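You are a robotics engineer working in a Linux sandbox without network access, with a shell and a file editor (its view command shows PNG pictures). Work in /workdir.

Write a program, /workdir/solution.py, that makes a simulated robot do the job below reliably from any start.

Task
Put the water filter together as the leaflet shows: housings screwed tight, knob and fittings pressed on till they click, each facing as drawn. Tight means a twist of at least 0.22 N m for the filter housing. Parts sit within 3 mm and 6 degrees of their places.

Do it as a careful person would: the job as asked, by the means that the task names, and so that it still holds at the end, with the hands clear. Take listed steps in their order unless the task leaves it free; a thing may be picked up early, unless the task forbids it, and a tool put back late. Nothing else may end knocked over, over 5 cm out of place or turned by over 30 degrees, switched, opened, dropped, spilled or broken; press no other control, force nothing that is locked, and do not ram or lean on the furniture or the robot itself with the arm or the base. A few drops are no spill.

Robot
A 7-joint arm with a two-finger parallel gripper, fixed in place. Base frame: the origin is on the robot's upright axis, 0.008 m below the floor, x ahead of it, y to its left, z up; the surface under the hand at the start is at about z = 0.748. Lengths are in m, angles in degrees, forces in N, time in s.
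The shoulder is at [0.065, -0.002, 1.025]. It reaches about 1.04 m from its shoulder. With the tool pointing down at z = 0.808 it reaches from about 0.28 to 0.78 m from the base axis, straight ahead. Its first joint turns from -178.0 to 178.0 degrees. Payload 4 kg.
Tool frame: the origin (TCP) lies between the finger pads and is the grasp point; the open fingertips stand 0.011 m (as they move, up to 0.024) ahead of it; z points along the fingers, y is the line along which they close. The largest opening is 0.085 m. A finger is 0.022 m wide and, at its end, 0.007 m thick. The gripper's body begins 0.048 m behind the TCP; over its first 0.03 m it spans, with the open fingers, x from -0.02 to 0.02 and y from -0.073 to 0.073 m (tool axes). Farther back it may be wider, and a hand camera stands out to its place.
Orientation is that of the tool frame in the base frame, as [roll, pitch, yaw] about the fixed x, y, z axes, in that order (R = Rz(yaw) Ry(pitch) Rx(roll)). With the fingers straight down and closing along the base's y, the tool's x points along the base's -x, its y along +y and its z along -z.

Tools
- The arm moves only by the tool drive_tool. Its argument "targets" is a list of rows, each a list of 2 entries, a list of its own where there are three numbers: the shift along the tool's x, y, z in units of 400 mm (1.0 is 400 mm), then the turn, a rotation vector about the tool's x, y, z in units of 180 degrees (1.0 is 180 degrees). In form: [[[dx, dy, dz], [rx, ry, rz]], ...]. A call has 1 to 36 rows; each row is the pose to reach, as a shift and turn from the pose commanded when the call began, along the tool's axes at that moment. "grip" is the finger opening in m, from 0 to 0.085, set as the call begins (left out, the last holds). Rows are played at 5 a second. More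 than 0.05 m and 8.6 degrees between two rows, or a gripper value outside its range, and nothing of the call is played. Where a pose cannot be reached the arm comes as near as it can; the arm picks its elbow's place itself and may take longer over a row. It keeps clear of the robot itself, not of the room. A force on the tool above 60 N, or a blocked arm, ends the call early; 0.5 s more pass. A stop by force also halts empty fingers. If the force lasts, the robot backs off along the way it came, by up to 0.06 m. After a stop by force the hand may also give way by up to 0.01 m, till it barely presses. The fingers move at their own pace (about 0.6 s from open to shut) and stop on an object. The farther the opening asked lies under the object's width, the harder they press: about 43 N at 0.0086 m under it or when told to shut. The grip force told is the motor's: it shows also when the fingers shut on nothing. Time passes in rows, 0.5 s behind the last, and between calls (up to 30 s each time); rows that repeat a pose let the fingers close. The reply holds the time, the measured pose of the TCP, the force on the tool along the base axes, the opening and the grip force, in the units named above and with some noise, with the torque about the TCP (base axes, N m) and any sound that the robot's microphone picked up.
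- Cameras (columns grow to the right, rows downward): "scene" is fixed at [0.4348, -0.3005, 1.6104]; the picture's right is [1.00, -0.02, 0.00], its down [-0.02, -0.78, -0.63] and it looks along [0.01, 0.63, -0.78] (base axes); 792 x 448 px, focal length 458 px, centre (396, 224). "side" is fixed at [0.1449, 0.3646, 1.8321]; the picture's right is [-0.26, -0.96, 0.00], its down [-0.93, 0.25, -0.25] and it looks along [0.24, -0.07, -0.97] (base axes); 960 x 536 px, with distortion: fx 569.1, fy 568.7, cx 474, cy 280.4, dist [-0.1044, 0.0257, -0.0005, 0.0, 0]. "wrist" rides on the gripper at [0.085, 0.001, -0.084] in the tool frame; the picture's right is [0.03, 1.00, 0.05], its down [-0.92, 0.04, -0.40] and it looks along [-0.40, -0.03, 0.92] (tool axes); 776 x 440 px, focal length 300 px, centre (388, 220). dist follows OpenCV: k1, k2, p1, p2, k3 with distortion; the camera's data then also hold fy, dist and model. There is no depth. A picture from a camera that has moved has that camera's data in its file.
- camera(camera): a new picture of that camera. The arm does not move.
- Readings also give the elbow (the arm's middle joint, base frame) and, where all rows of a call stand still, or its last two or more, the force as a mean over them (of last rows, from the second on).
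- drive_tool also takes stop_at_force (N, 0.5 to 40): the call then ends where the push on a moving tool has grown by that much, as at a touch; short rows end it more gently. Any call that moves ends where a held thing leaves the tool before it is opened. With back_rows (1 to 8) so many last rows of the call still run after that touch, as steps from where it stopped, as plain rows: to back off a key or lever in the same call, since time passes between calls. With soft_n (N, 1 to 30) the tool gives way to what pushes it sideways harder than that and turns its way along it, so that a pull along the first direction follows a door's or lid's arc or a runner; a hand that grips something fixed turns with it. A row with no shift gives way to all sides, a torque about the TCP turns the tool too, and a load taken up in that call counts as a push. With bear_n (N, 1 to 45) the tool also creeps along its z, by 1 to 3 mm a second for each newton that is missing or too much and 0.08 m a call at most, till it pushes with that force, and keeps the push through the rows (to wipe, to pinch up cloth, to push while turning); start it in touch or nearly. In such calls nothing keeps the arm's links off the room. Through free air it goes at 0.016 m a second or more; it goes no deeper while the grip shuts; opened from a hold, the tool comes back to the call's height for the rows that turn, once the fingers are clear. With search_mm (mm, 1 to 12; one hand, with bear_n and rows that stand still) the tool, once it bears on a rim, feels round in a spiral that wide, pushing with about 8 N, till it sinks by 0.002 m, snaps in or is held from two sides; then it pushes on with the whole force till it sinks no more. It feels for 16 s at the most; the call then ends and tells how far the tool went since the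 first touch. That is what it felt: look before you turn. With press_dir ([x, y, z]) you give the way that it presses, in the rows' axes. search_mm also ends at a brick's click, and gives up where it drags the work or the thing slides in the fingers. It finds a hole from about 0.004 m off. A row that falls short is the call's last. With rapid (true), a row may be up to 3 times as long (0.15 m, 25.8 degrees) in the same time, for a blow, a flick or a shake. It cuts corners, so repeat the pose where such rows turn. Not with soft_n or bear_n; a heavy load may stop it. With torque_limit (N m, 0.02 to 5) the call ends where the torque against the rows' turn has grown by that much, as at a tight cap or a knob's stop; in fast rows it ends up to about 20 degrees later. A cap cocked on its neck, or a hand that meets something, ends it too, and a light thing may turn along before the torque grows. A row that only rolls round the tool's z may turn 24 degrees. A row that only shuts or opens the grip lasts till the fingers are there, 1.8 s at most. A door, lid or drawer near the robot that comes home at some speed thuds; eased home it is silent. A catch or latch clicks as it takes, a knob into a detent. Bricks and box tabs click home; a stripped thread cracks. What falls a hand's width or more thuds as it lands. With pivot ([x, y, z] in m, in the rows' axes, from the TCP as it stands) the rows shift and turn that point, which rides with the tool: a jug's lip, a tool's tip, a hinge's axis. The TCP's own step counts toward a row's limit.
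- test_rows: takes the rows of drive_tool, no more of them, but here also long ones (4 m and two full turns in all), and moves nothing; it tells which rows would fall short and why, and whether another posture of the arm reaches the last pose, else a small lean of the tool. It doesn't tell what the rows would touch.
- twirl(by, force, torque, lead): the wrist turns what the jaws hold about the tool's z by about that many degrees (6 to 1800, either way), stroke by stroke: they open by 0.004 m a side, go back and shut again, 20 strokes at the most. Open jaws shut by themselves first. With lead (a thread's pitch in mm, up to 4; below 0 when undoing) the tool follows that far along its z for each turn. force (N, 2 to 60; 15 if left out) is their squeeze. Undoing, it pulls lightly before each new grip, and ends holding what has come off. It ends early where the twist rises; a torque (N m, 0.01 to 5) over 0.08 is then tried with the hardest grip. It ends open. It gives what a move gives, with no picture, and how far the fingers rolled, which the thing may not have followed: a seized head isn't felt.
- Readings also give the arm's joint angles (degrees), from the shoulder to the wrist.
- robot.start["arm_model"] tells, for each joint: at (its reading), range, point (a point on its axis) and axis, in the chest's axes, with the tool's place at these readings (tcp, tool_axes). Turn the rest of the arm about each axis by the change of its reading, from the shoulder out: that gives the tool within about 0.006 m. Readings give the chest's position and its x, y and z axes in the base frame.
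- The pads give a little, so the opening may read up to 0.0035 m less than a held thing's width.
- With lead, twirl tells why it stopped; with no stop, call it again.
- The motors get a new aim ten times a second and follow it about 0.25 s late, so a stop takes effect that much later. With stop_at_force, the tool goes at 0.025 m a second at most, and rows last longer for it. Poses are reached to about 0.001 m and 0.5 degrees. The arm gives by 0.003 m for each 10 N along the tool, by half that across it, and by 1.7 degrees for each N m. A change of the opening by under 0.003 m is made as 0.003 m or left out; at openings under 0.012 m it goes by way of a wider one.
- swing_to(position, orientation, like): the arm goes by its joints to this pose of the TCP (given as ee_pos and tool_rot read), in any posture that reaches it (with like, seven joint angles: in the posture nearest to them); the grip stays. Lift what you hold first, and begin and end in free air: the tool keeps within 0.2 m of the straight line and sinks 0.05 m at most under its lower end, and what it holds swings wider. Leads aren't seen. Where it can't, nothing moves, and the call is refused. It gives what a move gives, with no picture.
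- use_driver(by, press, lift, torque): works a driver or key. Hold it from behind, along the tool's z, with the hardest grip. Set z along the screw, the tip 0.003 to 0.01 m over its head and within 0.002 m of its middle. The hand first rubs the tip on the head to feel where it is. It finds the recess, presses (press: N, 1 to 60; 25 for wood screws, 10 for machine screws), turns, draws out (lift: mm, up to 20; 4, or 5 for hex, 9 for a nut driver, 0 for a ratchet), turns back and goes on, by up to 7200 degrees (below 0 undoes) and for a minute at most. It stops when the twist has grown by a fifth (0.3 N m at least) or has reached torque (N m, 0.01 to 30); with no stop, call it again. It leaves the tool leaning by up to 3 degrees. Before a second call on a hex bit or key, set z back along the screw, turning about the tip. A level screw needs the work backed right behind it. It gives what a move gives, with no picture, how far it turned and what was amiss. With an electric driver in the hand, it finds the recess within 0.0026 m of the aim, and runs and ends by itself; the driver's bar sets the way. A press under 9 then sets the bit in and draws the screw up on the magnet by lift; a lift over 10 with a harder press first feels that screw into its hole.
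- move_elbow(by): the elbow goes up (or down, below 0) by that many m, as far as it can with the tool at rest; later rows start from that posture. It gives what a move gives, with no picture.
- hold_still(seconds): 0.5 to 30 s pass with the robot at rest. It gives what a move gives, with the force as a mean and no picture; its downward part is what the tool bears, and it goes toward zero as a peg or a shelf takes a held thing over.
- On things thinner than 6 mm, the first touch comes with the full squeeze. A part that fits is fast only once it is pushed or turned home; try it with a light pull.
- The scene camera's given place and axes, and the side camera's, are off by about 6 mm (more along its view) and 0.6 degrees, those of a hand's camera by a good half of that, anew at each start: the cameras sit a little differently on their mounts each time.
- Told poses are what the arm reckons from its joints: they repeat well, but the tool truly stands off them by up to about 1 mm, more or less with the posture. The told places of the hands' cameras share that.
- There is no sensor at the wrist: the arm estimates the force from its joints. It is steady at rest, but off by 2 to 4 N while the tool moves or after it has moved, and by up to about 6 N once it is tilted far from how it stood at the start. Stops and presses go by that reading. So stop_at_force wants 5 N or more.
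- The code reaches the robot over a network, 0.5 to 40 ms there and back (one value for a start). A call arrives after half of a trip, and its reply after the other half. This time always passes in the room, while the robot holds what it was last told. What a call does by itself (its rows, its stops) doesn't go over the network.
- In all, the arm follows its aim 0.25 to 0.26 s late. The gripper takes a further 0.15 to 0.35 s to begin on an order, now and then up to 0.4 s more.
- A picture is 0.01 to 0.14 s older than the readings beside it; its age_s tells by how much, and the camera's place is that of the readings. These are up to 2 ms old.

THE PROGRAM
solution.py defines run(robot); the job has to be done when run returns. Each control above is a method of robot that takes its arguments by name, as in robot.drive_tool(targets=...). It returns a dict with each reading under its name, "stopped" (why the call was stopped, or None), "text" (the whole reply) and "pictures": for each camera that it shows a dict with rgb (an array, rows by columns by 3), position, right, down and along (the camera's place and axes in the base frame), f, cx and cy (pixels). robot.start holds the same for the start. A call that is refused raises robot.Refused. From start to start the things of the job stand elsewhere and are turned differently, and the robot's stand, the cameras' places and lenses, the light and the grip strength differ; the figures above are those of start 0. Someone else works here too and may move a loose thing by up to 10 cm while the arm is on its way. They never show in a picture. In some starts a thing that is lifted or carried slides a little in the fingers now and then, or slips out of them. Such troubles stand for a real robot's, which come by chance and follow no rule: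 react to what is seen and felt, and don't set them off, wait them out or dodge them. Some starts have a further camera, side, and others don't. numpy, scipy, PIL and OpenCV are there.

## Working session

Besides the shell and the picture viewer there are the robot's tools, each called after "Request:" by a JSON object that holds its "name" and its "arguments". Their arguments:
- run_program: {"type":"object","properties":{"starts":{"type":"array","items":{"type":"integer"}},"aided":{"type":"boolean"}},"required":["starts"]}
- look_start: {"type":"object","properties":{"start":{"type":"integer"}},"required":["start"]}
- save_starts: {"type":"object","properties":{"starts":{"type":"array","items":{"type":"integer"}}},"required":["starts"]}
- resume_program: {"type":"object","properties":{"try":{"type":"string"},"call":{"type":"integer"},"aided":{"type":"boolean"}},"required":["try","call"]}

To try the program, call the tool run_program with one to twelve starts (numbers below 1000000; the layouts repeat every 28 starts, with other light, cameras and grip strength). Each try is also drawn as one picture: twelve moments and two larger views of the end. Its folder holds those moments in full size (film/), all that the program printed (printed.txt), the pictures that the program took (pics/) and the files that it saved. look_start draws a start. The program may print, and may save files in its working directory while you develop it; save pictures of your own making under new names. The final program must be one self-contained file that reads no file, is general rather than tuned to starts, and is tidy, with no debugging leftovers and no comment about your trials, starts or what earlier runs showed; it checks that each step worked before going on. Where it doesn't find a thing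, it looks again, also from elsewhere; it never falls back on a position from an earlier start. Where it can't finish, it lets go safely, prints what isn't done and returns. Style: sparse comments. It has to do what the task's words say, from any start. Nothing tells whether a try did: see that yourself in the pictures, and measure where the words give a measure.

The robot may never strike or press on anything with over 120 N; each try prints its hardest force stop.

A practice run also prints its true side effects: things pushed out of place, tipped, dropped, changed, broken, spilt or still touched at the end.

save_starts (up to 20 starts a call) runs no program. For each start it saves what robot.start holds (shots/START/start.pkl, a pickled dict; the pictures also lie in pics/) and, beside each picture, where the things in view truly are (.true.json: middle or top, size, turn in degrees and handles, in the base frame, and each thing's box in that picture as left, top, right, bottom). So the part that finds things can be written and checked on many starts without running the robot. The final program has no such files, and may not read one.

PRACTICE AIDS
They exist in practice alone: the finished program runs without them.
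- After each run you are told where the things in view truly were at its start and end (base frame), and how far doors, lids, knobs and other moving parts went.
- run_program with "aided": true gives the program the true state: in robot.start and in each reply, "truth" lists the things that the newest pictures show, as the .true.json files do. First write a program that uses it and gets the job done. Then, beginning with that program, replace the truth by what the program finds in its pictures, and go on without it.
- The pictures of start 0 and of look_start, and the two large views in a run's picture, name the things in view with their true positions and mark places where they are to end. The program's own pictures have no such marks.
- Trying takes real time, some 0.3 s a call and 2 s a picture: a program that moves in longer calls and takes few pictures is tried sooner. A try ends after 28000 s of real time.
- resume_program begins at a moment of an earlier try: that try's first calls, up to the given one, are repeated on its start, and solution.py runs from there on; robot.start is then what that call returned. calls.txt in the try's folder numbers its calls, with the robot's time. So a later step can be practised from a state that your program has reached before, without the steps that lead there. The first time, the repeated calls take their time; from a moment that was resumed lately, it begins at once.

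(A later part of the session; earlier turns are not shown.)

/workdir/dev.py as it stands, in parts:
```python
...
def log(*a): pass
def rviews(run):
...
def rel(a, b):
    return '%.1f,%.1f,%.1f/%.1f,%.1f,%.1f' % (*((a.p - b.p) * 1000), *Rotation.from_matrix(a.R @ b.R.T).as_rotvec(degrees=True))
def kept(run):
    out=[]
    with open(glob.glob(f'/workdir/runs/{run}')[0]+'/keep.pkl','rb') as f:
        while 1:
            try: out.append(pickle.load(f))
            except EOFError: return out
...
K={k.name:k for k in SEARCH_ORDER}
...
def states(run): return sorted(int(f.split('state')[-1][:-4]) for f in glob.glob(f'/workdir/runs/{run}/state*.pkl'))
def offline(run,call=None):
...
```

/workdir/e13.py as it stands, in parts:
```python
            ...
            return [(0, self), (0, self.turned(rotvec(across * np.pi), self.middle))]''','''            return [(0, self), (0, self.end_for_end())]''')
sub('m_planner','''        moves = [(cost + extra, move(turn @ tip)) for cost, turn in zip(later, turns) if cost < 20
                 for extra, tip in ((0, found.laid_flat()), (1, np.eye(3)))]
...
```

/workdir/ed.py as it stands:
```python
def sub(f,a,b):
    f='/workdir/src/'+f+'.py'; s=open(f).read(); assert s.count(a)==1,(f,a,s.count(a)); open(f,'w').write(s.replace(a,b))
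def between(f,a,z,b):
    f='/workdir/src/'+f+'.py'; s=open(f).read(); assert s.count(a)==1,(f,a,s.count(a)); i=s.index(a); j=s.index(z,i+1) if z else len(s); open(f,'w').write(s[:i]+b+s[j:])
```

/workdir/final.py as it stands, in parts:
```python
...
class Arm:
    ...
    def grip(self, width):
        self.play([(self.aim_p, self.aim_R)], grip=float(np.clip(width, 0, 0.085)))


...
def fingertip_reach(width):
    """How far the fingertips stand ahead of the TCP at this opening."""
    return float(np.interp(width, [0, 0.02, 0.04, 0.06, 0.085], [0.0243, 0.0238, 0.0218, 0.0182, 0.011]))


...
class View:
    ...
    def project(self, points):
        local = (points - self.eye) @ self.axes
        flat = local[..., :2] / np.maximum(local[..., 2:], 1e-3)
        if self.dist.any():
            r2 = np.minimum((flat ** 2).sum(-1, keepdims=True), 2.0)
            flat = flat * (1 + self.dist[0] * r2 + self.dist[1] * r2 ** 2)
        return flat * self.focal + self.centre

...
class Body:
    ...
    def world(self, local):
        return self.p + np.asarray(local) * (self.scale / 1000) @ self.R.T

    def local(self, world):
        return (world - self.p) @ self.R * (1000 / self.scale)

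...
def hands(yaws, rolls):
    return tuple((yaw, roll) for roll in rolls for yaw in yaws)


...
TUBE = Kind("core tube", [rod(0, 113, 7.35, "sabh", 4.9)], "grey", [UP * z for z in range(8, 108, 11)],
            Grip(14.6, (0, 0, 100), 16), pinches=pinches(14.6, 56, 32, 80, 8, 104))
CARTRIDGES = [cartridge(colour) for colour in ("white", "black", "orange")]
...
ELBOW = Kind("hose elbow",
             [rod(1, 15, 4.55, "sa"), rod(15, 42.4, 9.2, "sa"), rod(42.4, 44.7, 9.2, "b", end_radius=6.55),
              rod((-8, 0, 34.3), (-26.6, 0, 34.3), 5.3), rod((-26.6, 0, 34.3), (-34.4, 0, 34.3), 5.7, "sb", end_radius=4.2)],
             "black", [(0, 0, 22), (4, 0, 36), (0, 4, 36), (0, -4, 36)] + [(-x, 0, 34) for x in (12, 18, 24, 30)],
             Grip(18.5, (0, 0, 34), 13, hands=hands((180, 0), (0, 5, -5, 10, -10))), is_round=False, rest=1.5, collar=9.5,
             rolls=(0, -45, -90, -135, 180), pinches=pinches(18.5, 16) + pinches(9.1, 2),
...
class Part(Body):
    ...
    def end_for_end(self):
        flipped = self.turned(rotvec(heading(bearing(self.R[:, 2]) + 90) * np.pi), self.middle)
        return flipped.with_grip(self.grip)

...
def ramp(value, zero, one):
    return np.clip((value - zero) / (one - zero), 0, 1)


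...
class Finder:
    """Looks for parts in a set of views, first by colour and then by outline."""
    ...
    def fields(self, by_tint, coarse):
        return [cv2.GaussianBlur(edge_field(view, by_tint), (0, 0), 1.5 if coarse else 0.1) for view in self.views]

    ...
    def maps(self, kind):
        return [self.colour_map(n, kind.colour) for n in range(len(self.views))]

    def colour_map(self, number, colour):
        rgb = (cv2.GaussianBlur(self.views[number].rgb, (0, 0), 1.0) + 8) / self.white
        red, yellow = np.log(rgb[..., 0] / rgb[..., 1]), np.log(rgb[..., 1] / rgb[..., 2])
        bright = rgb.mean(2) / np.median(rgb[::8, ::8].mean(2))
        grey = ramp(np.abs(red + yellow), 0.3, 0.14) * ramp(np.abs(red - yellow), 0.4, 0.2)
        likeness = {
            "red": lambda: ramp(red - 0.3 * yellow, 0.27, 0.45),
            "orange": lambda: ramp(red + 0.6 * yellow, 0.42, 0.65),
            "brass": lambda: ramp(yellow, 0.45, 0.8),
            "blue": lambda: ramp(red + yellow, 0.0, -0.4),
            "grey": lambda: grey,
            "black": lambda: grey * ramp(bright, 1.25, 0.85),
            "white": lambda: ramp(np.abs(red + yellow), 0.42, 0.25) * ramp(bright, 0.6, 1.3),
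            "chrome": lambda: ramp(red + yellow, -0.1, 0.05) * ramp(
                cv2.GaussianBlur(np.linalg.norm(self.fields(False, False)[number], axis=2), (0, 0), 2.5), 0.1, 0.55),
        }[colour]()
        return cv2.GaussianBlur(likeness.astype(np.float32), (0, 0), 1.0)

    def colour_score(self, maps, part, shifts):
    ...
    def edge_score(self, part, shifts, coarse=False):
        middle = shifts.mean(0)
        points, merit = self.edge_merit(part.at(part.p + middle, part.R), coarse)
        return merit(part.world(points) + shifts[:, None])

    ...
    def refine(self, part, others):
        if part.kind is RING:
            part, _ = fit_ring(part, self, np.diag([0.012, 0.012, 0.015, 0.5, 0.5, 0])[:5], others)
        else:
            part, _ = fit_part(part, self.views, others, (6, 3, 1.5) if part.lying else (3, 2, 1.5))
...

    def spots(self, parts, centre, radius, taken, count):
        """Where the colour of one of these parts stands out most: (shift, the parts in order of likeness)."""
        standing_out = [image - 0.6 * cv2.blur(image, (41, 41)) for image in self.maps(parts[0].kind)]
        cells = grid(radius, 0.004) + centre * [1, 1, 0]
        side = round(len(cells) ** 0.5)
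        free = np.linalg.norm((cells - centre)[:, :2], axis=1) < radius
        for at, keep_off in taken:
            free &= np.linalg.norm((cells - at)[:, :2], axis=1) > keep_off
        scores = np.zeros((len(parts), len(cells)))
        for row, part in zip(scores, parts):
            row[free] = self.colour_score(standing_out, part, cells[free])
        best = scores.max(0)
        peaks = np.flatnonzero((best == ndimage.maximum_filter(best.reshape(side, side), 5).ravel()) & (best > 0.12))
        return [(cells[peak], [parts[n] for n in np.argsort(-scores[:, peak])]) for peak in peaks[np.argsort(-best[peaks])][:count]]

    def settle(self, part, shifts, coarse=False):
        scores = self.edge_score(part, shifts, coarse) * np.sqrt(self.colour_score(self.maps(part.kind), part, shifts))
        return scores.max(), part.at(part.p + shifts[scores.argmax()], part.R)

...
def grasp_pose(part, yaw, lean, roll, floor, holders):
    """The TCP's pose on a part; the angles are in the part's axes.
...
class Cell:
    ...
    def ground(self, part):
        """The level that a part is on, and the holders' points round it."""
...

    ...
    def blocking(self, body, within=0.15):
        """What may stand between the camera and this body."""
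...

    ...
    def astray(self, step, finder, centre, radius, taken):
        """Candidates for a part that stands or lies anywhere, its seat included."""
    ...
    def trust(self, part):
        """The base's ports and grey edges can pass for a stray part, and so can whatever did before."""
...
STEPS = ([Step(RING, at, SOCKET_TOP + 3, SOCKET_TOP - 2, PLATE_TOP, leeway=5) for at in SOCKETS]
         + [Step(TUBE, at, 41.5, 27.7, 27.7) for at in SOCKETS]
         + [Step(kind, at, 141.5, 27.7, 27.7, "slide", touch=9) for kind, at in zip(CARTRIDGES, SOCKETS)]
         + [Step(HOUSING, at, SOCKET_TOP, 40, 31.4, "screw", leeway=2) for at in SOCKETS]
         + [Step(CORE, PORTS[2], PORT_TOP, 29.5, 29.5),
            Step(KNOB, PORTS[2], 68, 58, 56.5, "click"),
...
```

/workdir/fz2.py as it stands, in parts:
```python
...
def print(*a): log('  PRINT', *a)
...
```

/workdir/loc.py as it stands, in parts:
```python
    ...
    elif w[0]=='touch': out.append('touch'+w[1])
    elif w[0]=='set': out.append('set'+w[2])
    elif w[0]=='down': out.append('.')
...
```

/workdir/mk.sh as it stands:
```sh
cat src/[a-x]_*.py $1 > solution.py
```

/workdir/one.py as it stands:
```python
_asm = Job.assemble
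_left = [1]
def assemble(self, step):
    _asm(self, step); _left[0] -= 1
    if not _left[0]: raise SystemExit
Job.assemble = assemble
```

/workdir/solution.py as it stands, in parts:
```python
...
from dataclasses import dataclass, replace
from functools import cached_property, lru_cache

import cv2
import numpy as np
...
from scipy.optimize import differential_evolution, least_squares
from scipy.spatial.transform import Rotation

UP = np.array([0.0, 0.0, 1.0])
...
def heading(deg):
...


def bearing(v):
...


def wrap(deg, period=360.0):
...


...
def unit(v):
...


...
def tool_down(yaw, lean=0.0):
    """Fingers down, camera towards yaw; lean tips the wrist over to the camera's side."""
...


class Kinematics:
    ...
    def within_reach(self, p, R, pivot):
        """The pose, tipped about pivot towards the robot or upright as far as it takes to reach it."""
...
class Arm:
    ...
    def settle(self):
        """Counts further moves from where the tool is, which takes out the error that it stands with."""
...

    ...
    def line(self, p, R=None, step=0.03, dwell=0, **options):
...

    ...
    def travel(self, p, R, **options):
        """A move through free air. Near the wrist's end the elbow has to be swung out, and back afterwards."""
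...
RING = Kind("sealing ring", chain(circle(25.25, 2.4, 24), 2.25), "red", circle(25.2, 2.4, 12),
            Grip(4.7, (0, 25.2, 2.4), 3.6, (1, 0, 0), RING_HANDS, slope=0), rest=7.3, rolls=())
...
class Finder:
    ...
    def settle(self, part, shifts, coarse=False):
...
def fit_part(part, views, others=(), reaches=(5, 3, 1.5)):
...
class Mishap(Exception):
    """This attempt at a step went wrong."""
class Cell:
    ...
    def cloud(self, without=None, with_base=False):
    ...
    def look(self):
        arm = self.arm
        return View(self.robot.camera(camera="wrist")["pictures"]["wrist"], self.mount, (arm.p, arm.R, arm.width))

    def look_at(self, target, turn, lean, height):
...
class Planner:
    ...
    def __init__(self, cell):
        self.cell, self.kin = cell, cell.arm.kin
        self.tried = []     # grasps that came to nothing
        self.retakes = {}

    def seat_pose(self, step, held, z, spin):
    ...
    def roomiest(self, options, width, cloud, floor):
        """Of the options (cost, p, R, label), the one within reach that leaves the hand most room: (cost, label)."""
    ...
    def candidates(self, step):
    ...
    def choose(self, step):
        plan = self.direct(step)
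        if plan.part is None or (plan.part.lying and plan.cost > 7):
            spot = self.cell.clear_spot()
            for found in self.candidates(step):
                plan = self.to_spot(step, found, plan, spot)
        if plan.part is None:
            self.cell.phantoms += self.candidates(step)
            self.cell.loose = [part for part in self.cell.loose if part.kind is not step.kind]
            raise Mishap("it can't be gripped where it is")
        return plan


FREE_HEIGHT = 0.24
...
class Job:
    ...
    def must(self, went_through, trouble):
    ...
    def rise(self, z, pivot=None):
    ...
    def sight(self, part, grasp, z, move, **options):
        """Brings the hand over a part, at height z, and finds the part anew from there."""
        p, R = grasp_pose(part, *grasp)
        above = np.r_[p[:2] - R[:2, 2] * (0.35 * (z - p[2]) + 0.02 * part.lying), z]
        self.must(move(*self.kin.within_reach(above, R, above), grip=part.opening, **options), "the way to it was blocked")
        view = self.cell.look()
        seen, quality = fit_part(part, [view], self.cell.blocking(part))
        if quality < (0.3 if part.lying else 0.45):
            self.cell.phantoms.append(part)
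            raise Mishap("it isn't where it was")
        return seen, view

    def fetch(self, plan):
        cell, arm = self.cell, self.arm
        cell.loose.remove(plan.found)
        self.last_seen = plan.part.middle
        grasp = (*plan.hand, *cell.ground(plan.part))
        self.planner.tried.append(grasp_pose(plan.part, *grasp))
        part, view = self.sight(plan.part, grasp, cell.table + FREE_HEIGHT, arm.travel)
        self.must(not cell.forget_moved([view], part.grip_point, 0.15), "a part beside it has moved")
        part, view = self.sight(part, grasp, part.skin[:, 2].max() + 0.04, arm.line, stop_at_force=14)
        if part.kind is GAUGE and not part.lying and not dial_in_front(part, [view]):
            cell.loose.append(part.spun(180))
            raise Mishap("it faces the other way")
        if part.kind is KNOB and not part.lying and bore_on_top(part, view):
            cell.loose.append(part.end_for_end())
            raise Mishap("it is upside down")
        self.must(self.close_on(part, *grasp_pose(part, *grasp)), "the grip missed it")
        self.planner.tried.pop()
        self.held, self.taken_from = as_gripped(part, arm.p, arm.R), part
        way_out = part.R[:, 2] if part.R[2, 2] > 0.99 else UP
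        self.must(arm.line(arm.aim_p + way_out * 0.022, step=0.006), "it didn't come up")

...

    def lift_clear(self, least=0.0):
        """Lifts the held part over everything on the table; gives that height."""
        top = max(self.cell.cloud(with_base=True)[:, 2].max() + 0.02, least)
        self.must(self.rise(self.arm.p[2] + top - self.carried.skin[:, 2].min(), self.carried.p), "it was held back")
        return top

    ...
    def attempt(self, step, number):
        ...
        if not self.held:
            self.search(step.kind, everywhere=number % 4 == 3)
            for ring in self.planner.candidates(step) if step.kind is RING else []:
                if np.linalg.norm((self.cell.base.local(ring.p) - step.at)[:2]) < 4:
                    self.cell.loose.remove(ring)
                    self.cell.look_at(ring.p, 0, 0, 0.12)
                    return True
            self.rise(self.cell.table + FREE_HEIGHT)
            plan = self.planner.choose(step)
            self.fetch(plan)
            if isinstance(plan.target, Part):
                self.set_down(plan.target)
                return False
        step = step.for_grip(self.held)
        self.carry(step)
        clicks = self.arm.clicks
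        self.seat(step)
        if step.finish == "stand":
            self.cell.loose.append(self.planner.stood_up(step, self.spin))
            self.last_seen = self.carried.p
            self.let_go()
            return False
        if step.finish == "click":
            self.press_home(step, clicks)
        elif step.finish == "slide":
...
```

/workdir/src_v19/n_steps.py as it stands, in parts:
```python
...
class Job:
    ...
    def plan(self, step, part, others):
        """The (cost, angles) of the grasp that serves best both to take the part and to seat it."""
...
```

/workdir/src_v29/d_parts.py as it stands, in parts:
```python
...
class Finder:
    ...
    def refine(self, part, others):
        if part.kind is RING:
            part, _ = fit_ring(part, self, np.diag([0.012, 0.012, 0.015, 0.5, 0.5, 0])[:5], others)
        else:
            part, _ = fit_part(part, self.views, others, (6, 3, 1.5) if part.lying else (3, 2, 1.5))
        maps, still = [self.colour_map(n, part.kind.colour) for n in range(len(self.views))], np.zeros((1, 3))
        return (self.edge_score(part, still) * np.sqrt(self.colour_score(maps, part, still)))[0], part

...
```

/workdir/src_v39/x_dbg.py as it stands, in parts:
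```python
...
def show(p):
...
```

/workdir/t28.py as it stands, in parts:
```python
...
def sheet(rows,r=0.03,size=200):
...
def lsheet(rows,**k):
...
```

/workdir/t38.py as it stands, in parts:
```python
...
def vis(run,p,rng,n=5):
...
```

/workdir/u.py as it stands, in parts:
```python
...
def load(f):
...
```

```bash
cd /workdir && cat dev.py | cut -c1-200; cat > t39.py <<'E'
from t38 import *
lsheet([vis('046_start1027',(-330,60,40),range(19,43),12)],r=0.13,size=125)
E
python t39.py
```

```text
import glob,json,pickle,time,sys
for _f in sorted(glob.glob('/workdir/src/[a-w]_*.py')): exec(compile(open(_f).read(),_f,'exec'))
import u
np.set_printoptions(suppress=True,linewidth=170)
def wviews(run,mount=None,width=0.085):
    fs=sorted(glob.glob(f'/workdir/runs/{run}*/pics/*wrist.png')); out=[]
    st=int(fs[0].split('start')[1].split('/')[0]); s=u.start(st)
    v0=View(s['pictures']['wrist']); R0=Rotation.from_euler('xyz',s['tool_rot'],degrees=True).as_matrix()
    for f in fs:
        v=View(u.load(f),mount); R=v.told_axes@v0.told_axes.T@R0
        v.hand=(v.told_eye-R@R0.T@(v0.told_eye-s['ee_pos']),R,width); out.append(v)
    return out
def draw(views,bodies,size=380,cols=4,others=(),out='v/z.png',pad=10,centre=None,dots=True):
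    ims=[]
    for k,v in enumerate(views):
        bs=bodies[k] if isinstance(bodies[0],list) else bodies
        px=np.vstack([v.project(b.world(b.outline(v,others)[0])) for b in bs]); ok=sample(v.clear,px)>0.99
        q=px[(px[:,0]>0)&(px[:,0]<v.rgb.shape[1])&(px[:,1]>0)&(px[:,1]<v.rgb.shape[0])]
        if len(q)==0: q=px
        lo,hi=q.min(0)-pad,q.max(0)+pad; s=size/(hi-lo).max(); c=(lo+hi)/2
        M=np.array([[-s,0,size/2+s*c[0]],[0,-s,size/2+s*c[1]]])
        im=cv2.warpAffine((255*(v.rgb[:,:,::-1]/255)**0.8).astype(np.uint8),M,(size,size),flags=cv2.INTER_CUBIC)
        if dots:
            for p,o in zip(px@M[:,:2].T+M[:,2],ok):
                if abs(p).max()<2000: cv2.circle(im,tuple((p*16).astype(int).tolist()),12,(0,255,0) if o else (255,0,255),-1,cv2.LINE_AA,4)
        cv2.putText(im,str(getattr(v,'tag',k)),(3,14),0,0.45,(0,255,255),1); ims.append(im)
    cols=min(cols,len(ims))
    while len(ims)%cols: ims.append(ims[0]*0)
    cv2.imwrite(out,np.vstack([np.hstack(ims[k:k+cols]) for k in range(0,len(ims),cols)]))
def attach(shape,pts):
    idx=np.full(len(pts),-1); T=np.zeros(len(pts)); H=np.zeros(len(pts),bool); N=np.zeros((len(pts),3))
    for k,(a,b,ra,rb,bore,e) in enumerate(shape):
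        if not e: continue
        t=(pts-a)@(b-a)/((b-a)@(b-a)); d=pts-a-t[:,None]*(b-a); off=np.linalg.norm(d,axis=1)
        for h,r in ((0,ra+(rb-ra)*t),(1,bore)):
            m=(abs(off-r)<1e-4)&(t>-1e-6)&(t<1+1e-6)&(idx<0)
            idx[m]=k;T[m]=t[m];H[m]=h;N[m]=d[m]/(off[m,None]+1e-9)
    assert (idx>=0).all()
    def f(shape):
        A=np.array([r[0] for r in shape])[idx];B=np.array([r[1] for r in shape])[idx];R=np.array([r[2:5] for r in shape])[idx]
        return A+(B-A)*T[:,None]+N*np.where(H,R[:,2],R[:,0]+(R[:,1]-R[:,0])*T)[:,None]
    return f
def bundle(make,g,views,mount,free,reaches,fit_mount=True,per_view=0,others=()):
    """g: dict of params; free: dict name->sigma"""
    names=list(free); sig=np.array([free[n] for n in names]); g0=dict(g); m0=mount.copy()
    ms=np.array([.004]*3+[.007]*3)*(1 if fit_mount else 1e-6); eyes=[v.told_eye.copy() for v in views]
    x=np.zeros(len(names)+6+(3*len(views) if per_view else 0))
    def setup(y):
        for n,s,k in zip(names,sig,y): g[n]=g0[n]+s*k
        mount[:]=m0+y[len(names):len(names)+6]*ms
        if per_view:
            for v,e,d in zip(views,eyes,y[len(names)+6:].reshape(-1,3)): v.told_eye=e+d*per_view
        return make(g)
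    for reach in reaches:
        b=setup(x); M=[match_edges(v,b,reach,others) for v in views]; w=np.concatenate([m[3] for m in M]); F=[attach(b.shape,m[0]) for m in M]
        def res(y):
            b=setup(y); e=np.concatenate([edge_errors(v,b,(f(b.shape),)+m[1:]) for v,m,f in zip(views,M,F)]); s=.25*reach
            return np.r_[np.sign(e)*s*np.sqrt(np.log1p((e/s)**2))*w,y]
        x=least_squares(res,x,method='lm',xtol=1e-4,ftol=1e-4).x
    b=setup(x)
    print('med',[np.median(np.abs(edge_errors(v,b,(f(b.shape),)+m[1:]))).round(2).item() for v,m,f in zip(views,M,F)])
    if per_view: print('shift',(x[len(names)+6:].reshape(-1,3)*per_view*1000).round(2).tolist())
    print({n:round(float(g[n]),2) for n in names},'mount',(mount[:3]*1000).round(2),np.degrees(mount[3:]).round(2))
    return b
def log(*a): pass
def rviews(run):
    d=sorted(glob.glob(f'/workdir/runs/{run}'))[0]; H=[]
    with open(d+'/hands.pkl','rb') as f:
        while 1:
            try: H.append(pickle.load(f))
            except EOFError: break
    fs=sorted(glob.glob(d+'/pics/*wrist.png'),key=lambda f:int(f.split('/')[-1].split('_')[0]))[-len(H):]; mount=H[-1][1].copy()
    class Lazy(list):
        def __getitem__(s,k):
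            if isinstance(k,slice): return [s[i] for i in range(*k.indices(len(H)+1)) if i]
            v=View(u.load(fs[k-1]),mount,H[k-1][0]); v.tag=k; return v
        def __len__(s): return len(H)+1
    return Lazy(),Body(PORT_SHAPES+SOCKET_SHAPES,*H[-1][2]),mount
TN={'white cartridge':'white se','black cartridge':'black ca','orange cartridge':'orange c'}
def terr(part,T):
    n=TN.get(part.kind.name,part.kind.name[:8]); c=[t for t in T if t['name'][:8]==n]
    if not c: return '(%.3f,%.3f,%d)'%(*part.p[:2],bearing(part.R[:,0]))
    p=part.world([-12.5,0,0]) if part.kind is ELBOW else part.p
    t=min(c,key=lambda t:np.linalg.norm((p-t['centre'])[:2]))
    return '%d'%(np.linalg.norm((p-t['centre'])[:2])*1000)+('/%d'%wrap(bearing(part.R[:,0])-t['yaw']) if part.kind.grip_yaws else '')
def rel(a, b):
    return '%.1f,%.1f,%.1f/%.1f,%.1f,%.1f' % (*((a.p - b.p) * 1000), *Rotation.from_matrix(a.R @ b.R.T).as_rotvec(degrees=True))
def kept(run):
    out=[]
    with open(glob.glob(f'/workdir/runs/{run}')[0]+'/keep.pkl','rb') as f:
        while 1:
            try: out.append(pickle.load(f))
            except EOFError: return out
def shape_fit(shape,g,free,items,reaches=(4,3,2,1.5),spread=(1e-3,3e-4,2e-4,.005,.015,.005)):
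    """items: (view, part, others); every item has its own small pose error"""
    names=list(free); sig=np.array([free[n] for n in names]); g0=dict(g); n=len(names); x=np.zeros(n+6*len(items))
    def setup(y):
        for k,s,d in zip(names,sig,y): g[k]=g0[k]+s*d
        out=[]
        for (v,p,o),d in zip(items,y[n:].reshape(-1,6)*spread):
            b=p.turned(rotvec(d[3:]),p.grip_point,d[:3]); b.shape=shape(g); out.append(b)
        return out
    for reach in reaches:
        B=setup(x); M=[match_edges(v,b,reach,o) for (v,p,o),b in zip(items,B)]; w=np.concatenate([m[3] for m in M]); F=[attach(b.shape,m[0]) for b,m in zip(B,M)]
        def err(y): return [edge_errors(it[0],b,(f(b.shape),)+m[1:]) for it,b,m,f in zip(items,setup(y),M,F)]
        def res(y):
            e=np.concatenate(err(y))/(.25*reach); return np.r_[np.sign(e)*np.sqrt(np.log1p(e**2))*w*.6,y]
        x=least_squares(res,x,method='lm',xtol=1e-4,ftol=1e-4).x
    print({k:round(float(g[k]),2) for k in names},[float(((abs(e)<.8)&(m[3]>.2)).mean().round(2)) for e,m in zip(err(x),M)])
    print((x[n:].reshape(-1,6)*spread*[1e3,1e3,1e3,57,57,57])[:,[0,2,4]].round(1).tolist())
    return setup(x)
K={k.name:k for k in SEARCH_ORDER}
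def show(p): return '(%.0f,%.0f,%.1f y%d t%.1f)' % (*(p.p * 1000), bearing(p.R[:, 0]), np.degrees(np.arccos(min(1, p.R[2, 2]))))
def states(run): return sorted(int(f.split('state')[-1][:-4]) for f in glob.glob(f'/workdir/runs/{run}/state*.pkl'))
def offline(run,call=None):
    class Rb: pass
    r=Rb(); r.start=pickle.load(open(f'runs/{run}/start.pkl','rb')); r.start['pictures']['wrist']['rgb']=np.zeros((440,776,3),np.uint8)
    job=Job(r); c=job.cell; ld=lambda n: pickle.load(open(f'runs/{run}/state{n}.pkl','rb')); s0=ld(states(run)[0]); s=ld(call) if call else s0
    c.base=Body(PORT_SHAPES+SOCKET_SHAPES,*s['base']); c.table=c.base.p[2]; c.white=s['white']; c.mount[:]=s['mount']
    mk=lambda l:[Part(K[n],p,R,c.base.scale) for n,p,R in l]
    c.loose,c.fitted=mk(s['loose']),mk(s['fitted']); job.todo=[STEPS[i] for i in s['todo']]
    c.holders=s['holders'] if 'holders' in s else np.vstack([p.world(RAIL_POINTS if p.kind is RING else PEG_POINTS) for p in mk(s0['loose'])])
    return job
```

View /workdir/v/z.png

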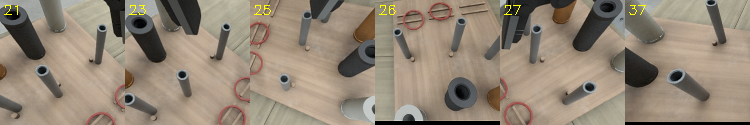

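```bash
cd /workdir && cat > t39.py <<'E'
from t38 import *
run='046_start1027'
job=offline(run,137); c=job.cell; V=rviews(run)[0]
ring=[Part(K[n],p,R,c.base.scale) for t,k,n,p,R in kept(run) if t=='part' and k==38][0]
p,R=grasp_pose(ring,0,8,0,*c.ground(ring))
h=(c.ground(ring)[1]-p)@R*1000; h=h[(abs(h[:,0])<12)&(abs(h[:,1])<16)]; print(h.round(1), fingertip_reach(ring.width))
sheet([(run,ring.p*1000,(37,38,46,47))],r=0.06,size=260)
for s in (137,501): print([(q.kind.name[:3],c.base.local(q.p)[:2].round()) for q in offline(run,s).cell.loose if q.kind in CARTRIDGES])
E
python t39.py; sed -n 138,152p runs/046_start1027/calls.txt | cut -c1-150; grep HEARD runs/046_start1027/log.txt | head -4
```

```text
[[  8.9   3.6  25.8]
 [  9.8   4.2  29.1]
 [  8.8   7.5  25. ]
 [  9.6   8.2  28.4]
 [  5.    3.6  26.8]
 [  5.9   4.3  30.1]
 [  4.9   7.6  26. ]
 [  5.7   8.2  29.4]
 [  1.2   3.7  27.8]
 [  2.    4.3  31.1]
 [  1.    7.6  27. ]
 [  1.9   8.3  30.3]
 [ -2.7   3.7  28.8]
 [ -1.8   4.4  32.1]
 [ -2.9   7.7  28. ]
 [ -2.    8.3  31.3]
 [ -6.6   3.8  29.7]
 [ -5.7   4.4  33.1]
 [ -6.7   7.7  29. ]
 [ -5.9   8.4  32.3]
 [-10.5   3.8  30.7]
 [ -9.6   4.5  34.1]
 [-10.6   7.7  30. ]
 [ -9.7   8.4  33.3]] 0.024182587069195533
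[('ora', array([-250.,  -23.])), ('bla', array([-323.,   -6.])), ('whi', array([-397.,  -20.]))]
[('ora', array([-250.,  -23.])), ('bla', array([-322.,    9.])), ('whi', array([-405.,  -24.]))]
138 243.7 s drive_tool
139 250.1 s drive_tool
140 250.1 s camera
141 257.5 s drive_tool
142 257.5 s camera
143 258.6 s drive_tool
144 260.9 s drive_tool
145 262.0 s drive_tool
146 263.3 s drive_tool
147 264.8 s drive_tool
148 268.8 s drive_tool
149 268.8 s camera
150 269.7 s drive_tool
151 272.2 s drive_tool
152 272.2 s camera
  HEARD heard: thud 2711
  HEARD heard: thud 3622
  HEARD heard: thud 3870
```

View /workdir/v/z.png

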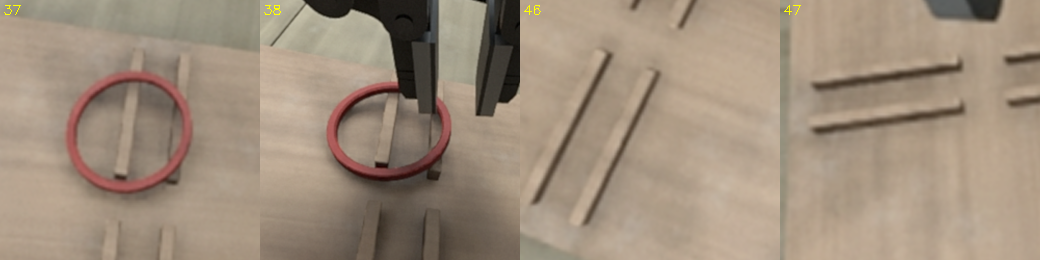

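```bash
cd /workdir && cat > t39.py <<'E'
import glob,numpy as np
E=[]
for f in glob.glob('runs/04[136]*/log.txt')+glob.glob('runs/039*/log.txt'):
    prev=''
    for l in open(f):
        if l[0]!=' ' and ' call ' in l: st=l.split()[:2],l.split()[-1]
        if l.startswith('   grip e'):
            e=np.array(l.split()[2:5],float); E.append(e)
            if np.linalg.norm(e[:2])>1.8 or e[2]<-1: print(f[5:19],*st[0],st[1],l.strip()[5:60])
E=np.array(E); print(len(E),np.percentile(abs(E),[50,90,99],axis=0))
E
python t39.py | tail -40 | cut -c1-110
```

```text
046_start1026/ valve core 657 e 0.7 1.7 -1.1 F -3.2 0.9 1.6 w 20.4 50.9
041_start1009/ filter housing 317 e 5.1 1.8 -0.0 F -0.9 1.2 0.0 w 54.4 47.6
041_start1009/ filter housing 378 e 1.7 1.3 -2.0 F -1.2 0.5 0.8 w 54.4 47.5
041_start1009/ valve core 443 e 1.4 2.8 0.3 F -1.7 1.5 1.7 w 20.0 47.4
041_start1008/ filter housing 327 e 1.3 1.3 -0.8 F -0.7 -0.8 0.5 w 53.3 48.4
043_start1017/ valve core 481 e 1.6 1.7 0.2 F -0.2 -1.3 -0.4 w 20.9 47.0
041_start1011/ valve core 567 e 1.8 1.3 0.2 F -2.7 0.4 3.7 w 19.2 43.1
041_start1015/ core tube 139 e -0.2 -0.5 -1.2 F -0.6 1.0 -2.4 w 13.6 43.7
041_start1015/ filter housing 346 e 4.2 0.9 1.8 F 1.0 0.5 -1.4 w 52.5 43.1
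041_start1015/ filter housing 428 e 2.1 1.8 -0.5 F 0.8 2.0 -1.2 w 52.5 44.0
041_start1015/ valve core 510 e 1.7 2.3 -0.9 F -0.6 -1.4 0.1 w 19.2 44.0
046_start1025/ sealing ring 84 e 1.5 1.0 0.2 F -1.9 -0.7 -2.6 w 6.5 42.2
046_start1025/ black cartridge 239 e -0.9 -2.1 -0.2 F -0.4 -2.6 0.7 w 35.9 42.9
046_start1025/ filter housing 389 e 1.6 1.1 0.2 F -3.7 -1.4 -0.8 w 54.8 42.9
046_start1025/ valve core 580 e 1.4 1.7 0.4 F -2.3 -1.1 0.6 w 20.5 43.1
043_start1018/ valve core 418 e 2.1 1.4 0.5 F -0.6 1.5 -1.6 w 19.9 43.1
043_start1010/ valve core 413 e 1.1 2.8 0.5 F -3.3 0.6 2.2 w 19.6 42.2
043_start1013/ core tube 159 e -1.1 -1.6 -0.2 F 1.4 0.7 1.8 w 14.9 42.9
043_start1013/ filter housing 360 e 2.9 1.4 0.7 F 0.9 0.4 0.8 w 55.4 42.2
043_start1013/ valve core 528 e 2.0 3.0 -0.3 F 0.0 0.4 2.4 w 20.8 43.1
043_start1013/ hose elbow 652 e -0.9 1.0 -1.1 F 0.8 1.0 0.8 w 19.5 42.7
043_start1020/ filter housing 322 e 3.9 0.6 -0.4 F 0.2 -1.8 1.5 w 53.3 39.1
043_start1020/ valve core 444 e 1.5 2.2 -0.2 F -0.6 -1.1 2.6 w 19.6 39.9
043_start1021/ filter housing 351 e 3.5 0.9 -0.7 F -0.1 -1.9 -0.1 w 56.2 46.8
043_start1021/ filter housing 406 e 3.5 1.4 -0.1 F -0.4 -0.4 0.1 w 56.9 46.9
046_start1024/ filter housing 495 e 4.3 1.1 -0.2 F 0.1 0.6 0.6 w 54.4 41.4
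046_start1024/ filter housing 581 e 2.4 0.2 0.3 F -1.2 1.5 0.7 w 55.2 41.6
046_start1022/ sealing ring 121 e -1.8 0.1 1.1 F -1.8 -4.4 1.1 w 4.1 41.6
039_start27/lo sealing ring 61 e -0.2 -0.5 -1.7 F -1.5 0.5 1.6 w 6.4 39.6
039_start23/lo sealing ring 63 e -1.9 -1.0 -0.3 F 0.7 0.9 0.4 w 6.3 36.1
039_start23/lo filter housing 358 e 5.6 4.7 -0.9 F 0.7 0.7 -1.8 w 52.8 36.9
039_start23/lo pressure gauge 469 e -0.7 -1.5 -1.7 F -1.2 0.2 1.8 w 38.3 36.6
039_start26/lo filter housing 371 e 7.5 3.1 0.4 F -1.8 -0.9 2.6 w 54.5 44.9
039_start21/lo core tube 151 e 1.5 1.5 0.8 F -0.9 -0.4 2.7 w 14.1 40.6
039_start21/lo core tube 551 e -0.2 -1.0 -1.6 F -2.2 -0.5 -0.3 w 14.1 40.6
039_start21/lo valve core 856 e 1.4 2.8 -0.4 F 0.1 -0.7 1.3 w 19.6 40.9
039_start25/lo filter housing 418 e 2.2 1.8 -0.6 F 0.5 -2.2 0.7 w 55.9 37.8
591 [[0.2  0.2  0.3 ]
 [0.9  0.9  0.8 ]
 [3.54 2.35 2.21]]
```

```bash
cd /workdir && cat > t39.py <<'E'
from dev import *
def trial(run,call,tag,kind,at,centre=None,radius=0.18,top=3,verbose=False):
    job=offline(run,call); c=job.cell; V=rviews(run)[0]; f=Finder(V[tag-3:tag+1],c.white,c.base.scale)
    c.loose=[p for p in c.loose if p.kind is not kind]
    taken=[(p.p,p.radius+0.003) for p in c.loose+c.mounted if not p.lying]
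    step=[s for s in STEPS if s.kind is kind][-1]; t=time.time()
    hits=sorted([(s*c.trust(p),p) for s,p in (f.refine(p,c.blocking(p)) for p in c.astray(step,f,c.base.world(centre or at),radius,taken))],key=first,reverse=True)
    print(run[-4:],tag,kind.name[-5:],' '.join('%.2f(%d,%d,%d)'%(s,*c.base.local(p.middle)) for s,p in hits[:top]),'%.0fs'%(time.time()-t))
    return c,f,hits
if __name__=='__main__':
    ims=[]
    for a in (('046_start1027',639,235,TUBE,(-380,65,22)),('046_start1022',930,199,ELBOW,(39,192,8))):
        c,f,h=trial(*a); at=c.base.world(a[4])
        for v,m in list(zip(f.views,f.maps(a[3])))[:3]:
            x,y=v.project(at).astype(int); ims.append(np.pad(m,100)[y:y+200,x:x+200]*255)
        print(c.white)
    cv2.imwrite('v/z.png',np.hstack(ims))
E
python t39.py
```

```text
1027 235  tube 0.25(-377,66,23) 0.25(-377,66,23) 0.25(-378,66,23) 14s
[0.96806043 1.0186217  1.013318  ]
1022 199 elbow 0.14(89,355,30) 0.14(89,355,30) 0.13(58,346,53) 18s
[1.0465956 1.0171545 0.9362499][ WARN:0@32.172] global loadsave.cpp:1063 imwrite_ Unsupported depth image for selected encoder is fallbacked to CV_8U.
```

View /workdir/v/z.png

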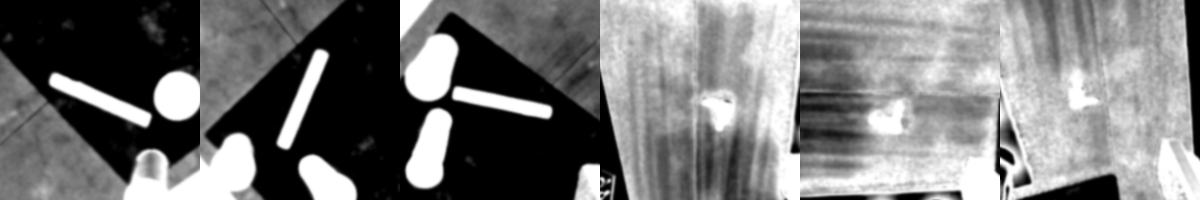

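```bash
cd /workdir && nproc && cat > t40.py <<'E'
from dev import *
import re,os
cases=[('046_start1027',639,235,'core tube',None,(-377,66,23)),('046_start1022',930,199,'hose elbow',None,(39,192,8))]
for d in sorted(glob.glob('runs/03[3-9]*')+glob.glob('runs/04*')):
    run=d[5:]
    if not(os.path.exists(d+'/log.txt') and os.path.exists(d+'/hands.pkl') and glob.glob(d+'/pics/*png') and states(run)): continue
    call=None; cand=None
    for l in open(d+'/log.txt'):
        if l[0]!=' ' and ' call ' in l: call=int(l.split()[-1]); cand=None
        m=re.match(r'  ([a-z][a-z ]*) \[.*\] (\d+)$',l)
        if m: last=m.groups()
        m=re.match(r' +\((-?\d+),(-?\d+),([\d.]+) y(-?\d+) t([\d.]+)\)',l)
        if m and call is not None and float(m.group(5))>60: cand=(run,call,int(last[1]),last[0],np.array(m.groups()[:3],float)/1000,None)
        if l.startswith('   look') and cand:
            if float(l.split()[-1])>0.62:
                try:
                    V=rviews(run)[0]; px=[V[i].project(cand[4]) for i in range(cand[2]-3,cand[2]+1)]
                    if all(50<x<726 and 30<y<410 for x,y in px): cases.append(cand)
                except Exception as e: pass
            cand=None
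from collections import Counter
print(Counter(c[3] for c in cases)); n=Counter(); out=[]; seen=set()
for c in cases:
    k=(c[0].split('start')[1],c[3])
    if k not in seen and n[c[3]]<7: out.append(c); n[c[3]]+=1; seen.add(k)
print(n); pickle.dump(out,open('v/cases.pkl','wb'))
E
python t40.py
cat > t41.py <<'E'
import os; os.environ['OMP_NUM_THREADS']=os.environ['OPENBLAS_NUM_THREADS']='1'
from dev import *
cv2.setNumThreads(1)
from multiprocessing import Pool
def one(case):
    run,call,tag,name,foot,mid=case; kind=K[name]
    job=offline(run,call); c=job.cell; V=rviews(run)[0]; f=Finder(V[tag-3:tag+1],c.white,c.base.scale)
    c.loose=[p for p in c.loose if p.kind is not kind]
    taken=[(p.p,p.radius+0.003) for p in c.loose+c.mounted if not p.lying]
    step=[s for s in STEPS if s.kind is kind][-1]; at=foot if mid is None else c.base.world(mid)
    hits=[(s*c.trust(p),p) for s,p in (f.refine(p,c.blocking(p)) for p in c.astray(step,f,at,0.28,taken))]
    def true(p):
        if mid is not None: return np.linalg.norm(p.middle-at)<0.02
        return p.lying and min(np.linalg.norm(q.p-at) for q in [p]+[p.end_for_end()]*(kind in(TUBE,*CARTRIDGES)))<0.01
    Finder.fields.cache_clear(); Finder.maps.cache_clear()
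    return max([s for s,p in hits if true(p)],default=0),max([s for s,p in hits if not true(p)],default=0)
C=pickle.load(open('v/cases.pkl','rb'))
if len(sys.argv)>1: C=[c for c in C if any(a in c[3] for a in sys.argv[1:])]
with Pool(os.cpu_count() if os.cpu_count()<6 else 6) as P: R=P.map(one,C,1)
for k in K:
    r=['%02d/%02d'%(100*a,100*b) for c,(a,b) in zip(C,R) if c[3]==k]
    if r: print(k[:12].ljust(12),*r)
E
time python t41.py
```

```text
2
Counter({'hose elbow': 24, 'pressure gauge': 17, 'core tube': 7, 'spout': 6, 'valve core': 5})
Counter({'hose elbow': 7, 'pressure gauge': 6, 'core tube': 4, 'valve core': 3, 'spout': 2})
valve core   38/19 46/20 22/10
core tube    25/22 45/44 49/27 33/60
spout        33/22 35/23
hose elbow   00/20 29/19 37/29 33/20 49/24 51/21 47/28
pressure gau 37/30 00/22 41/33 44/33 53/46 00/19
real	5m17.927s
user	9m57.912s
sys	0m5.948s
```

```bash
cd /workdir && cat > e14.py <<'E'
from ed import *
sub('d_parts','''    def colour_map(self, number, colour):
''','''    @lru_cache(1)
    def contrasts(self, kind):
        """The colour maps, dimmed where a patch is too broad to be that part."""
        square = np.ones([int(max(kind.grip.width, 15)) + 8] * 2, np.uint8)
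        return [np.maximum(image - 0.7 * cv2.morphologyEx(cv2.blur(image, (7, 7)), cv2.MORPH_OPEN, square), 0)
                for image in self.maps(kind)]

    def colour_map(self, number, colour):
''')
sub('d_parts','''grey * ramp(bright, 1.25, 0.85),''','''grey * ramp(bright, 1.25, 0.85) * ramp(bright / cv2.blur(bright, (121, 121)), 1.25, 0.7),''')
sub('d_parts','''        scores = self.edge_score(part, shifts, coarse) * np.sqrt(self.colour_score(self.maps(part.kind), part, shifts))
''','''        maps = self.contrasts(part.kind) if part.lying else self.maps(part.kind)
        scores = self.edge_score(part, shifts, coarse) * np.sqrt(self.colour_score(maps, part, shifts))
''')
sub('d_parts','''        standing_out = [image - 0.6 * cv2.blur(image, (41, 41)) for image in self.maps(parts[0].kind)]
''','''        kind = parts[0].kind
        maps = self.contrasts(kind) if parts[0].lying else [image - 0.6 * cv2.blur(image, (41, 41)) for image in self.maps(kind)]
''')
sub('d_parts','self.colour_score(standing_out,','self.colour_score(maps,')
E
python e14.py; time python t41.py
```

```text
valve core   38/19 46/20 22/10
core tube    24/12 45/44 48/04 30/60
spout        31/18 33/22
hose elbow   00/28 40/18 50/28 46/22 48/24 39/19 42/28
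pressure gau 36/29 42/39 00/21 44/33 53/46 38/29
real	5m12.999s
user	9m52.625s
sys	0m5.002s
```

```bash
cd /workdir && sed -e 's/    Finder.fields.cache_clear/    print(run,tag,name[-5:],c.base.local(at).round(),*["%.2f(%d,%d,%d t%d)"%(s,*c.base.local(p.p),np.degrees(np.arccos(p.R[2,2]))) for s,p in sorted(hits,key=first)[::-1][:7:2]])\n    Finder.fields.cache_clear/' -e 's/^if len(sys.argv)>1.*/C=[C[1]]+[c for c in C if "gauge" in c[3]]/' t41.py > t42.py; python t42.py
```

```text
037_start17 4 gauge [154. 203.  16.] 0.37(154,203,15 t85) 0.32(156,202,18 t89) 0.30(137,111,18 t89) 0.20(-137,302,37 t75)
038_start20 4 gauge [190.  56.  13.] 0.43(189,55,5 t89) 0.40(189,56,2 t88) 0.36(137,62,0 t81) 0.33(165,67,2 t85)
046_start1024 188 gauge [403. 149.  25.] 0.53(402,149,23 t90) 0.47(396,172,24 t91) 0.45(379,190,24 t91) 0.44(402,149,23 t89)
046_start1027 976 gauge [155.  12.  13.] 0.39(155,11,8 t91) 0.38(156,11,9 t93) 0.29(134,4,11 t98) 0.28(184,-73,-1 t82)
046_start1022 199 elbow [ 39. 192.   8.] 0.28(-3,168,7 t85) 0.28(-3,168,9 t89) 0.20(-100,387,42 t88) 0.17(-96,323,37 t85)
046_start1022 148 gauge [-19. 173.   8.] 0.22(288,85,0 t77) 0.21(201,133,24 t89) 0.19(275,101,40 t91) 0.18(287,95,21 t91)
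046_start1023 188 gauge [345.  -9.  35.] 0.44(345,-9,36 t91) 0.33(285,-81,34 t89) 0.27(347,-11,32 t93) 0.24(346,-10,34 t91)
hose elbow   00/28
pressure gau 36/29 42/39 00/21 44/33 53/46 38/29
```

```bash
cd /workdir && cat > e15.py <<'E'
from ed import *
sub('a_arm','from scipy.spatial.transform','from scipy.spatial import KDTree\nfrom scipy.spatial.transform')
sub('m_planner','''        self.retakes = {}
''','''        self.nudges = []    # (place, direction)
        self.retakes = {}
''')
between('m_planner','''        if plan.part is None:
            self.cell.phantoms''',None,'''        if plan.part: log('   plan', round(plan.cost, 2), plan.hand, plan.part.grip.point, int(wrap(bearing(plan.part.R[:,0])-bearing(plan.found.R[:,0]))), show(plan.part), show(plan.target) if isinstance(plan.target, Part) else plan.target)
        return plan

    def nudging(self, found, grasp_cost):
        """If the grasps on a fallen part are poor or have failed: the (p, R, stroke) that pushes it out of its corner."""
        cell, skin, middle = self.cell, found.skin, found.middle
        earlier = [way for at, way in self.nudges if np.linalg.norm(at - middle) < 0.015]
        misses = sum(np.linalg.norm(skin - at, axis=1).min() < 0.02 for at, _ in self.tried)
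        if not found.lying or grasp_cost < 10 - 3 * misses + 4 * len(earlier):
            return None
        cloud, (floor, holders) = cell.cloud(found, with_base=True), cell.ground(found)
        obstacles, best = KDTree(np.vstack([cloud, holders])), (np.inf, None)
        for deg in range(0, 360, 20):
            way = heading(deg)
            cost = sum(4 * ramp(obstacles.query(skin + way * far)[0].min(), 0.025, 0) ** 2 for far in (0.01, 0.02, 0.03))
            cost += 1 - way @ unit(cell.base.world([0, 160, 0]) - middle) + sum(4 * max(0, way @ was) for was in earlier)
            behind = np.r_[middle[:2], floor + 0.003] + way * (((skin - middle) @ way).min() - 0.014)
            options = []
            for lane, yaw, lean in product((0, 0.008, -0.008), range(0, 360, 90), (0, 20, -20, 35, -35)):
                R = tool_down(deg + yaw, lean)
                p = behind + np.cross(UP, way) * lane + UP * 0.011 * abs(R[2, 0]) - R[:, 2] * fingertip_reach(0)
                options.append((cost + 80 * abs(lane) + abs(lean) / 30, p, R, (p, R, way * 0.044)))
            swept = np.vstack([cloud - way * far for far in np.linspace(0, 0.044, 4)])
            best = min(best, self.roomiest([option for option in options if option[0] < best[0]], 0, swept, floor), key=first)
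        log('   nudge', round(best[0], 2), best[1] and (best[1][2] @ cell.base.R * 1000).round())
        return best[1]
''')
sub('a_arm','from functools import cached_property, lru_cache\n','from functools import cached_property, lru_cache\nfrom itertools import product\n')
sub('n_steps','''            plan = self.planner.choose(step)
            self.fetch(plan)
''','''            plan = self.planner.choose(step)
            if any(self.nudge(found, plan.cost) for found in ([plan.found] if plan.found else self.planner.candidates(step))):
                return False
            if not plan.found:
                self.cell.phantoms += self.planner.candidates(step)
                self.cell.loose = [part for part in self.cell.loose if part.kind is not step.kind]
                raise Mishap("it can't be gripped where it is")
            self.fetch(plan)
''')
sub('n_steps','''    def lift_clear(self, least=0.0):''','''    def nudge(self, found, grasp_cost):
        """Pushes a fallen part clear with the shut fingers, if that is called for; says whether it did."""
        cell, arm = self.cell, self.arm
        push = self.planner.nudging(found, grasp_cost)
        if not push:
            return False
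        p, R, stroke = push
        cell.loose.remove(found)
        self.planner.nudges.append((found.middle, unit(stroke)))
        above = np.r_[p[:2], cell.table + FREE_HEIGHT]
        self.must(arm.travel(*self.kin.within_reach(above, R, above), grip=0.085), "the way to it was blocked")
        self.find_again(found)
        self.must(arm.line(p + UP * 0.03, R, grip=0, stop_at_force=10), "the fingers met something")
        if not arm.line(p, step=0.004, stop_at_force=6):
            arm.line(arm.p + UP * 0.001)
        say(arm, '   nudge from %.1f' % (1000 * (arm.p[2] - p[2])))
        if not arm.line(arm.aim_p + stroke, step=0.004, stop_at_force=6):
            say(arm, '   nudge stopped')
            arm.line(arm.aim_p - 0.1 * stroke)
        self.rise(arm.p[2] + 0.06)
        return True

    def lift_clear(self, least=0.0):''')
between('n_steps','''        view = self.cell.look()
        seen, quality = fit_part(part, [view], self.cell.blocking(part))''','    def fetch','''        return self.find_again(part)

    def find_again(self, part):
        view = self.cell.look()
        seen, quality = fit_part(part, [view], self.cell.blocking(part))
        log('   look', view.tag, rel(seen, part), round(quality, 2))
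        if quality < (0.3 if part.lying else 0.45):
            self.cell.phantoms.append(part)
            raise Mishap("it isn't where it was")
        if quality > 0.43:
            self.last_seen = seen.middle
        return seen, view

''')
sub('n_steps','''        self.last_seen = plan.part.middle
''','''        if self.last_seen is None and not plan.part.lying:
            self.last_seen = plan.part.middle
''')
sub('n_steps','''        arm = self.arm
        if part.kind is RING and hand_bottom''','''        arm = self.arm
        arm.settle()
        if part.kind is RING and hand_bottom''')
E
python e15.py; grep -n "DROP" runs/046_start1027/log.txt | head; python rs2.py 046_start1025:594 046_start1027:2714 046_start1022:930 046_start1027:137 046_start1025:2415 one.py; python -c "import ast;ast.parse(open('solution.py').read())"; sed -i "s/    elif w\[0\]=='set'/    elif w[0]=='nudge': out.append('N'+''.join(w[1:4]))\n    elif w[0]=='set'/" loc.py
```

```text
57:  DROP 0.128 72
531:  DROP 0.051 1338
1166:  DROP 0.086 2711
1473:  DROP 0.113 3622
1579:  DROP 0.102 3870
1646:  DROP 0.037 4099
```

Request:
{"name": "resume_program", "arguments": {"try": "046_start1025", "call": 594}}

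```text
start 1025: the program ran to its end; ended at 1179 s after 33 calls; force stops 0; side effects: none; picture: runs/048_start1025/film.png
truly, at the start (base frame, m): filter base middle [0.32, 0.49, 0.758], turned -42.0 degrees; sealing ring middle [0.066, 0.812, 0.76], turned -141.0 degrees; core tube middle [-0.006, 0.694, 0.809], turned -88.0 degrees; white sediment cartridge middle [0.019, 0.589, 0.803], turned 95.0 degrees; sealing ring middle [0.136, 0.766, 0.76], turned -126.0 degrees; core tube middle [0.058, 0.653, 0.809], turned 143.0 degrees; black carbon cartridge middle [-0.06, 0.618, 0.803], turned -150.0 degrees; sealing ring middle [0.216, 0.722, 0.76], turned -122.0 degrees; core tube middle [0.14, 0.606, 0.809], turned -94.0 degrees; orange ceramic cartridge middle [0.084, 0.555, 0.803], turned -49.0 degrees; valve core middle [0.596, 0.348, 0.77], turned -49.0 degrees; filter housing middle [0.449, 0.31, 0.81], turned 122.0 degrees; filter housing middle [0.493, 0.252, 0.81], turned -141.0 degrees; filter housing middle [0.561, 0.2, 0.81], turned 38.0 degrees; hose elbow middle [0.614, 0.443, 0.775], turned -50.0 degrees; pressure gauge middle [0.546, 0.388, 0.786], turned -50.0 degrees
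truly, at the end (base frame, m): filter base middle [0.32, 0.49, 0.758], turned -43.0 degrees; sealing ring middle [0.402, 0.453, 0.766], turned -135.0 degrees; core tube middle [0.402, 0.453, 0.823], turned -7.0 degrees; white sediment cartridge middle [0.276, 0.569, 0.817], turned -177.0 degrees; sealing ring middle [0.276, 0.569, 0.766], turned -89.0 degrees; core tube middle [0.276, 0.569, 0.823], turned -56.0 degrees; black carbon cartridge middle [0.339, 0.511, 0.817], turned -3.0 degrees; sealing ring middle [0.339, 0.511, 0.766], turned -85.0 degrees; core tube middle [0.339, 0.511, 0.823], turned 58.0 degrees; orange ceramic cartridge middle [0.402, 0.454, 0.817], turned 120.0 degrees; valve core middle [0.322, 0.429, 0.786], turned 179.0 degrees; filter housing middle [0.276, 0.569, 0.829], turned -125.0 degrees; filter housing middle [0.495, 0.252, 0.81], turned -137.0 degrees; filter housing middle [0.339, 0.511, 0.829], turned -157.0 degrees; hose elbow middle [0.614, 0.443, 0.775], turned -50.0 degrees; pressure gauge middle [0.546, 0.388, 0.786], turned -50.0 degrees
```

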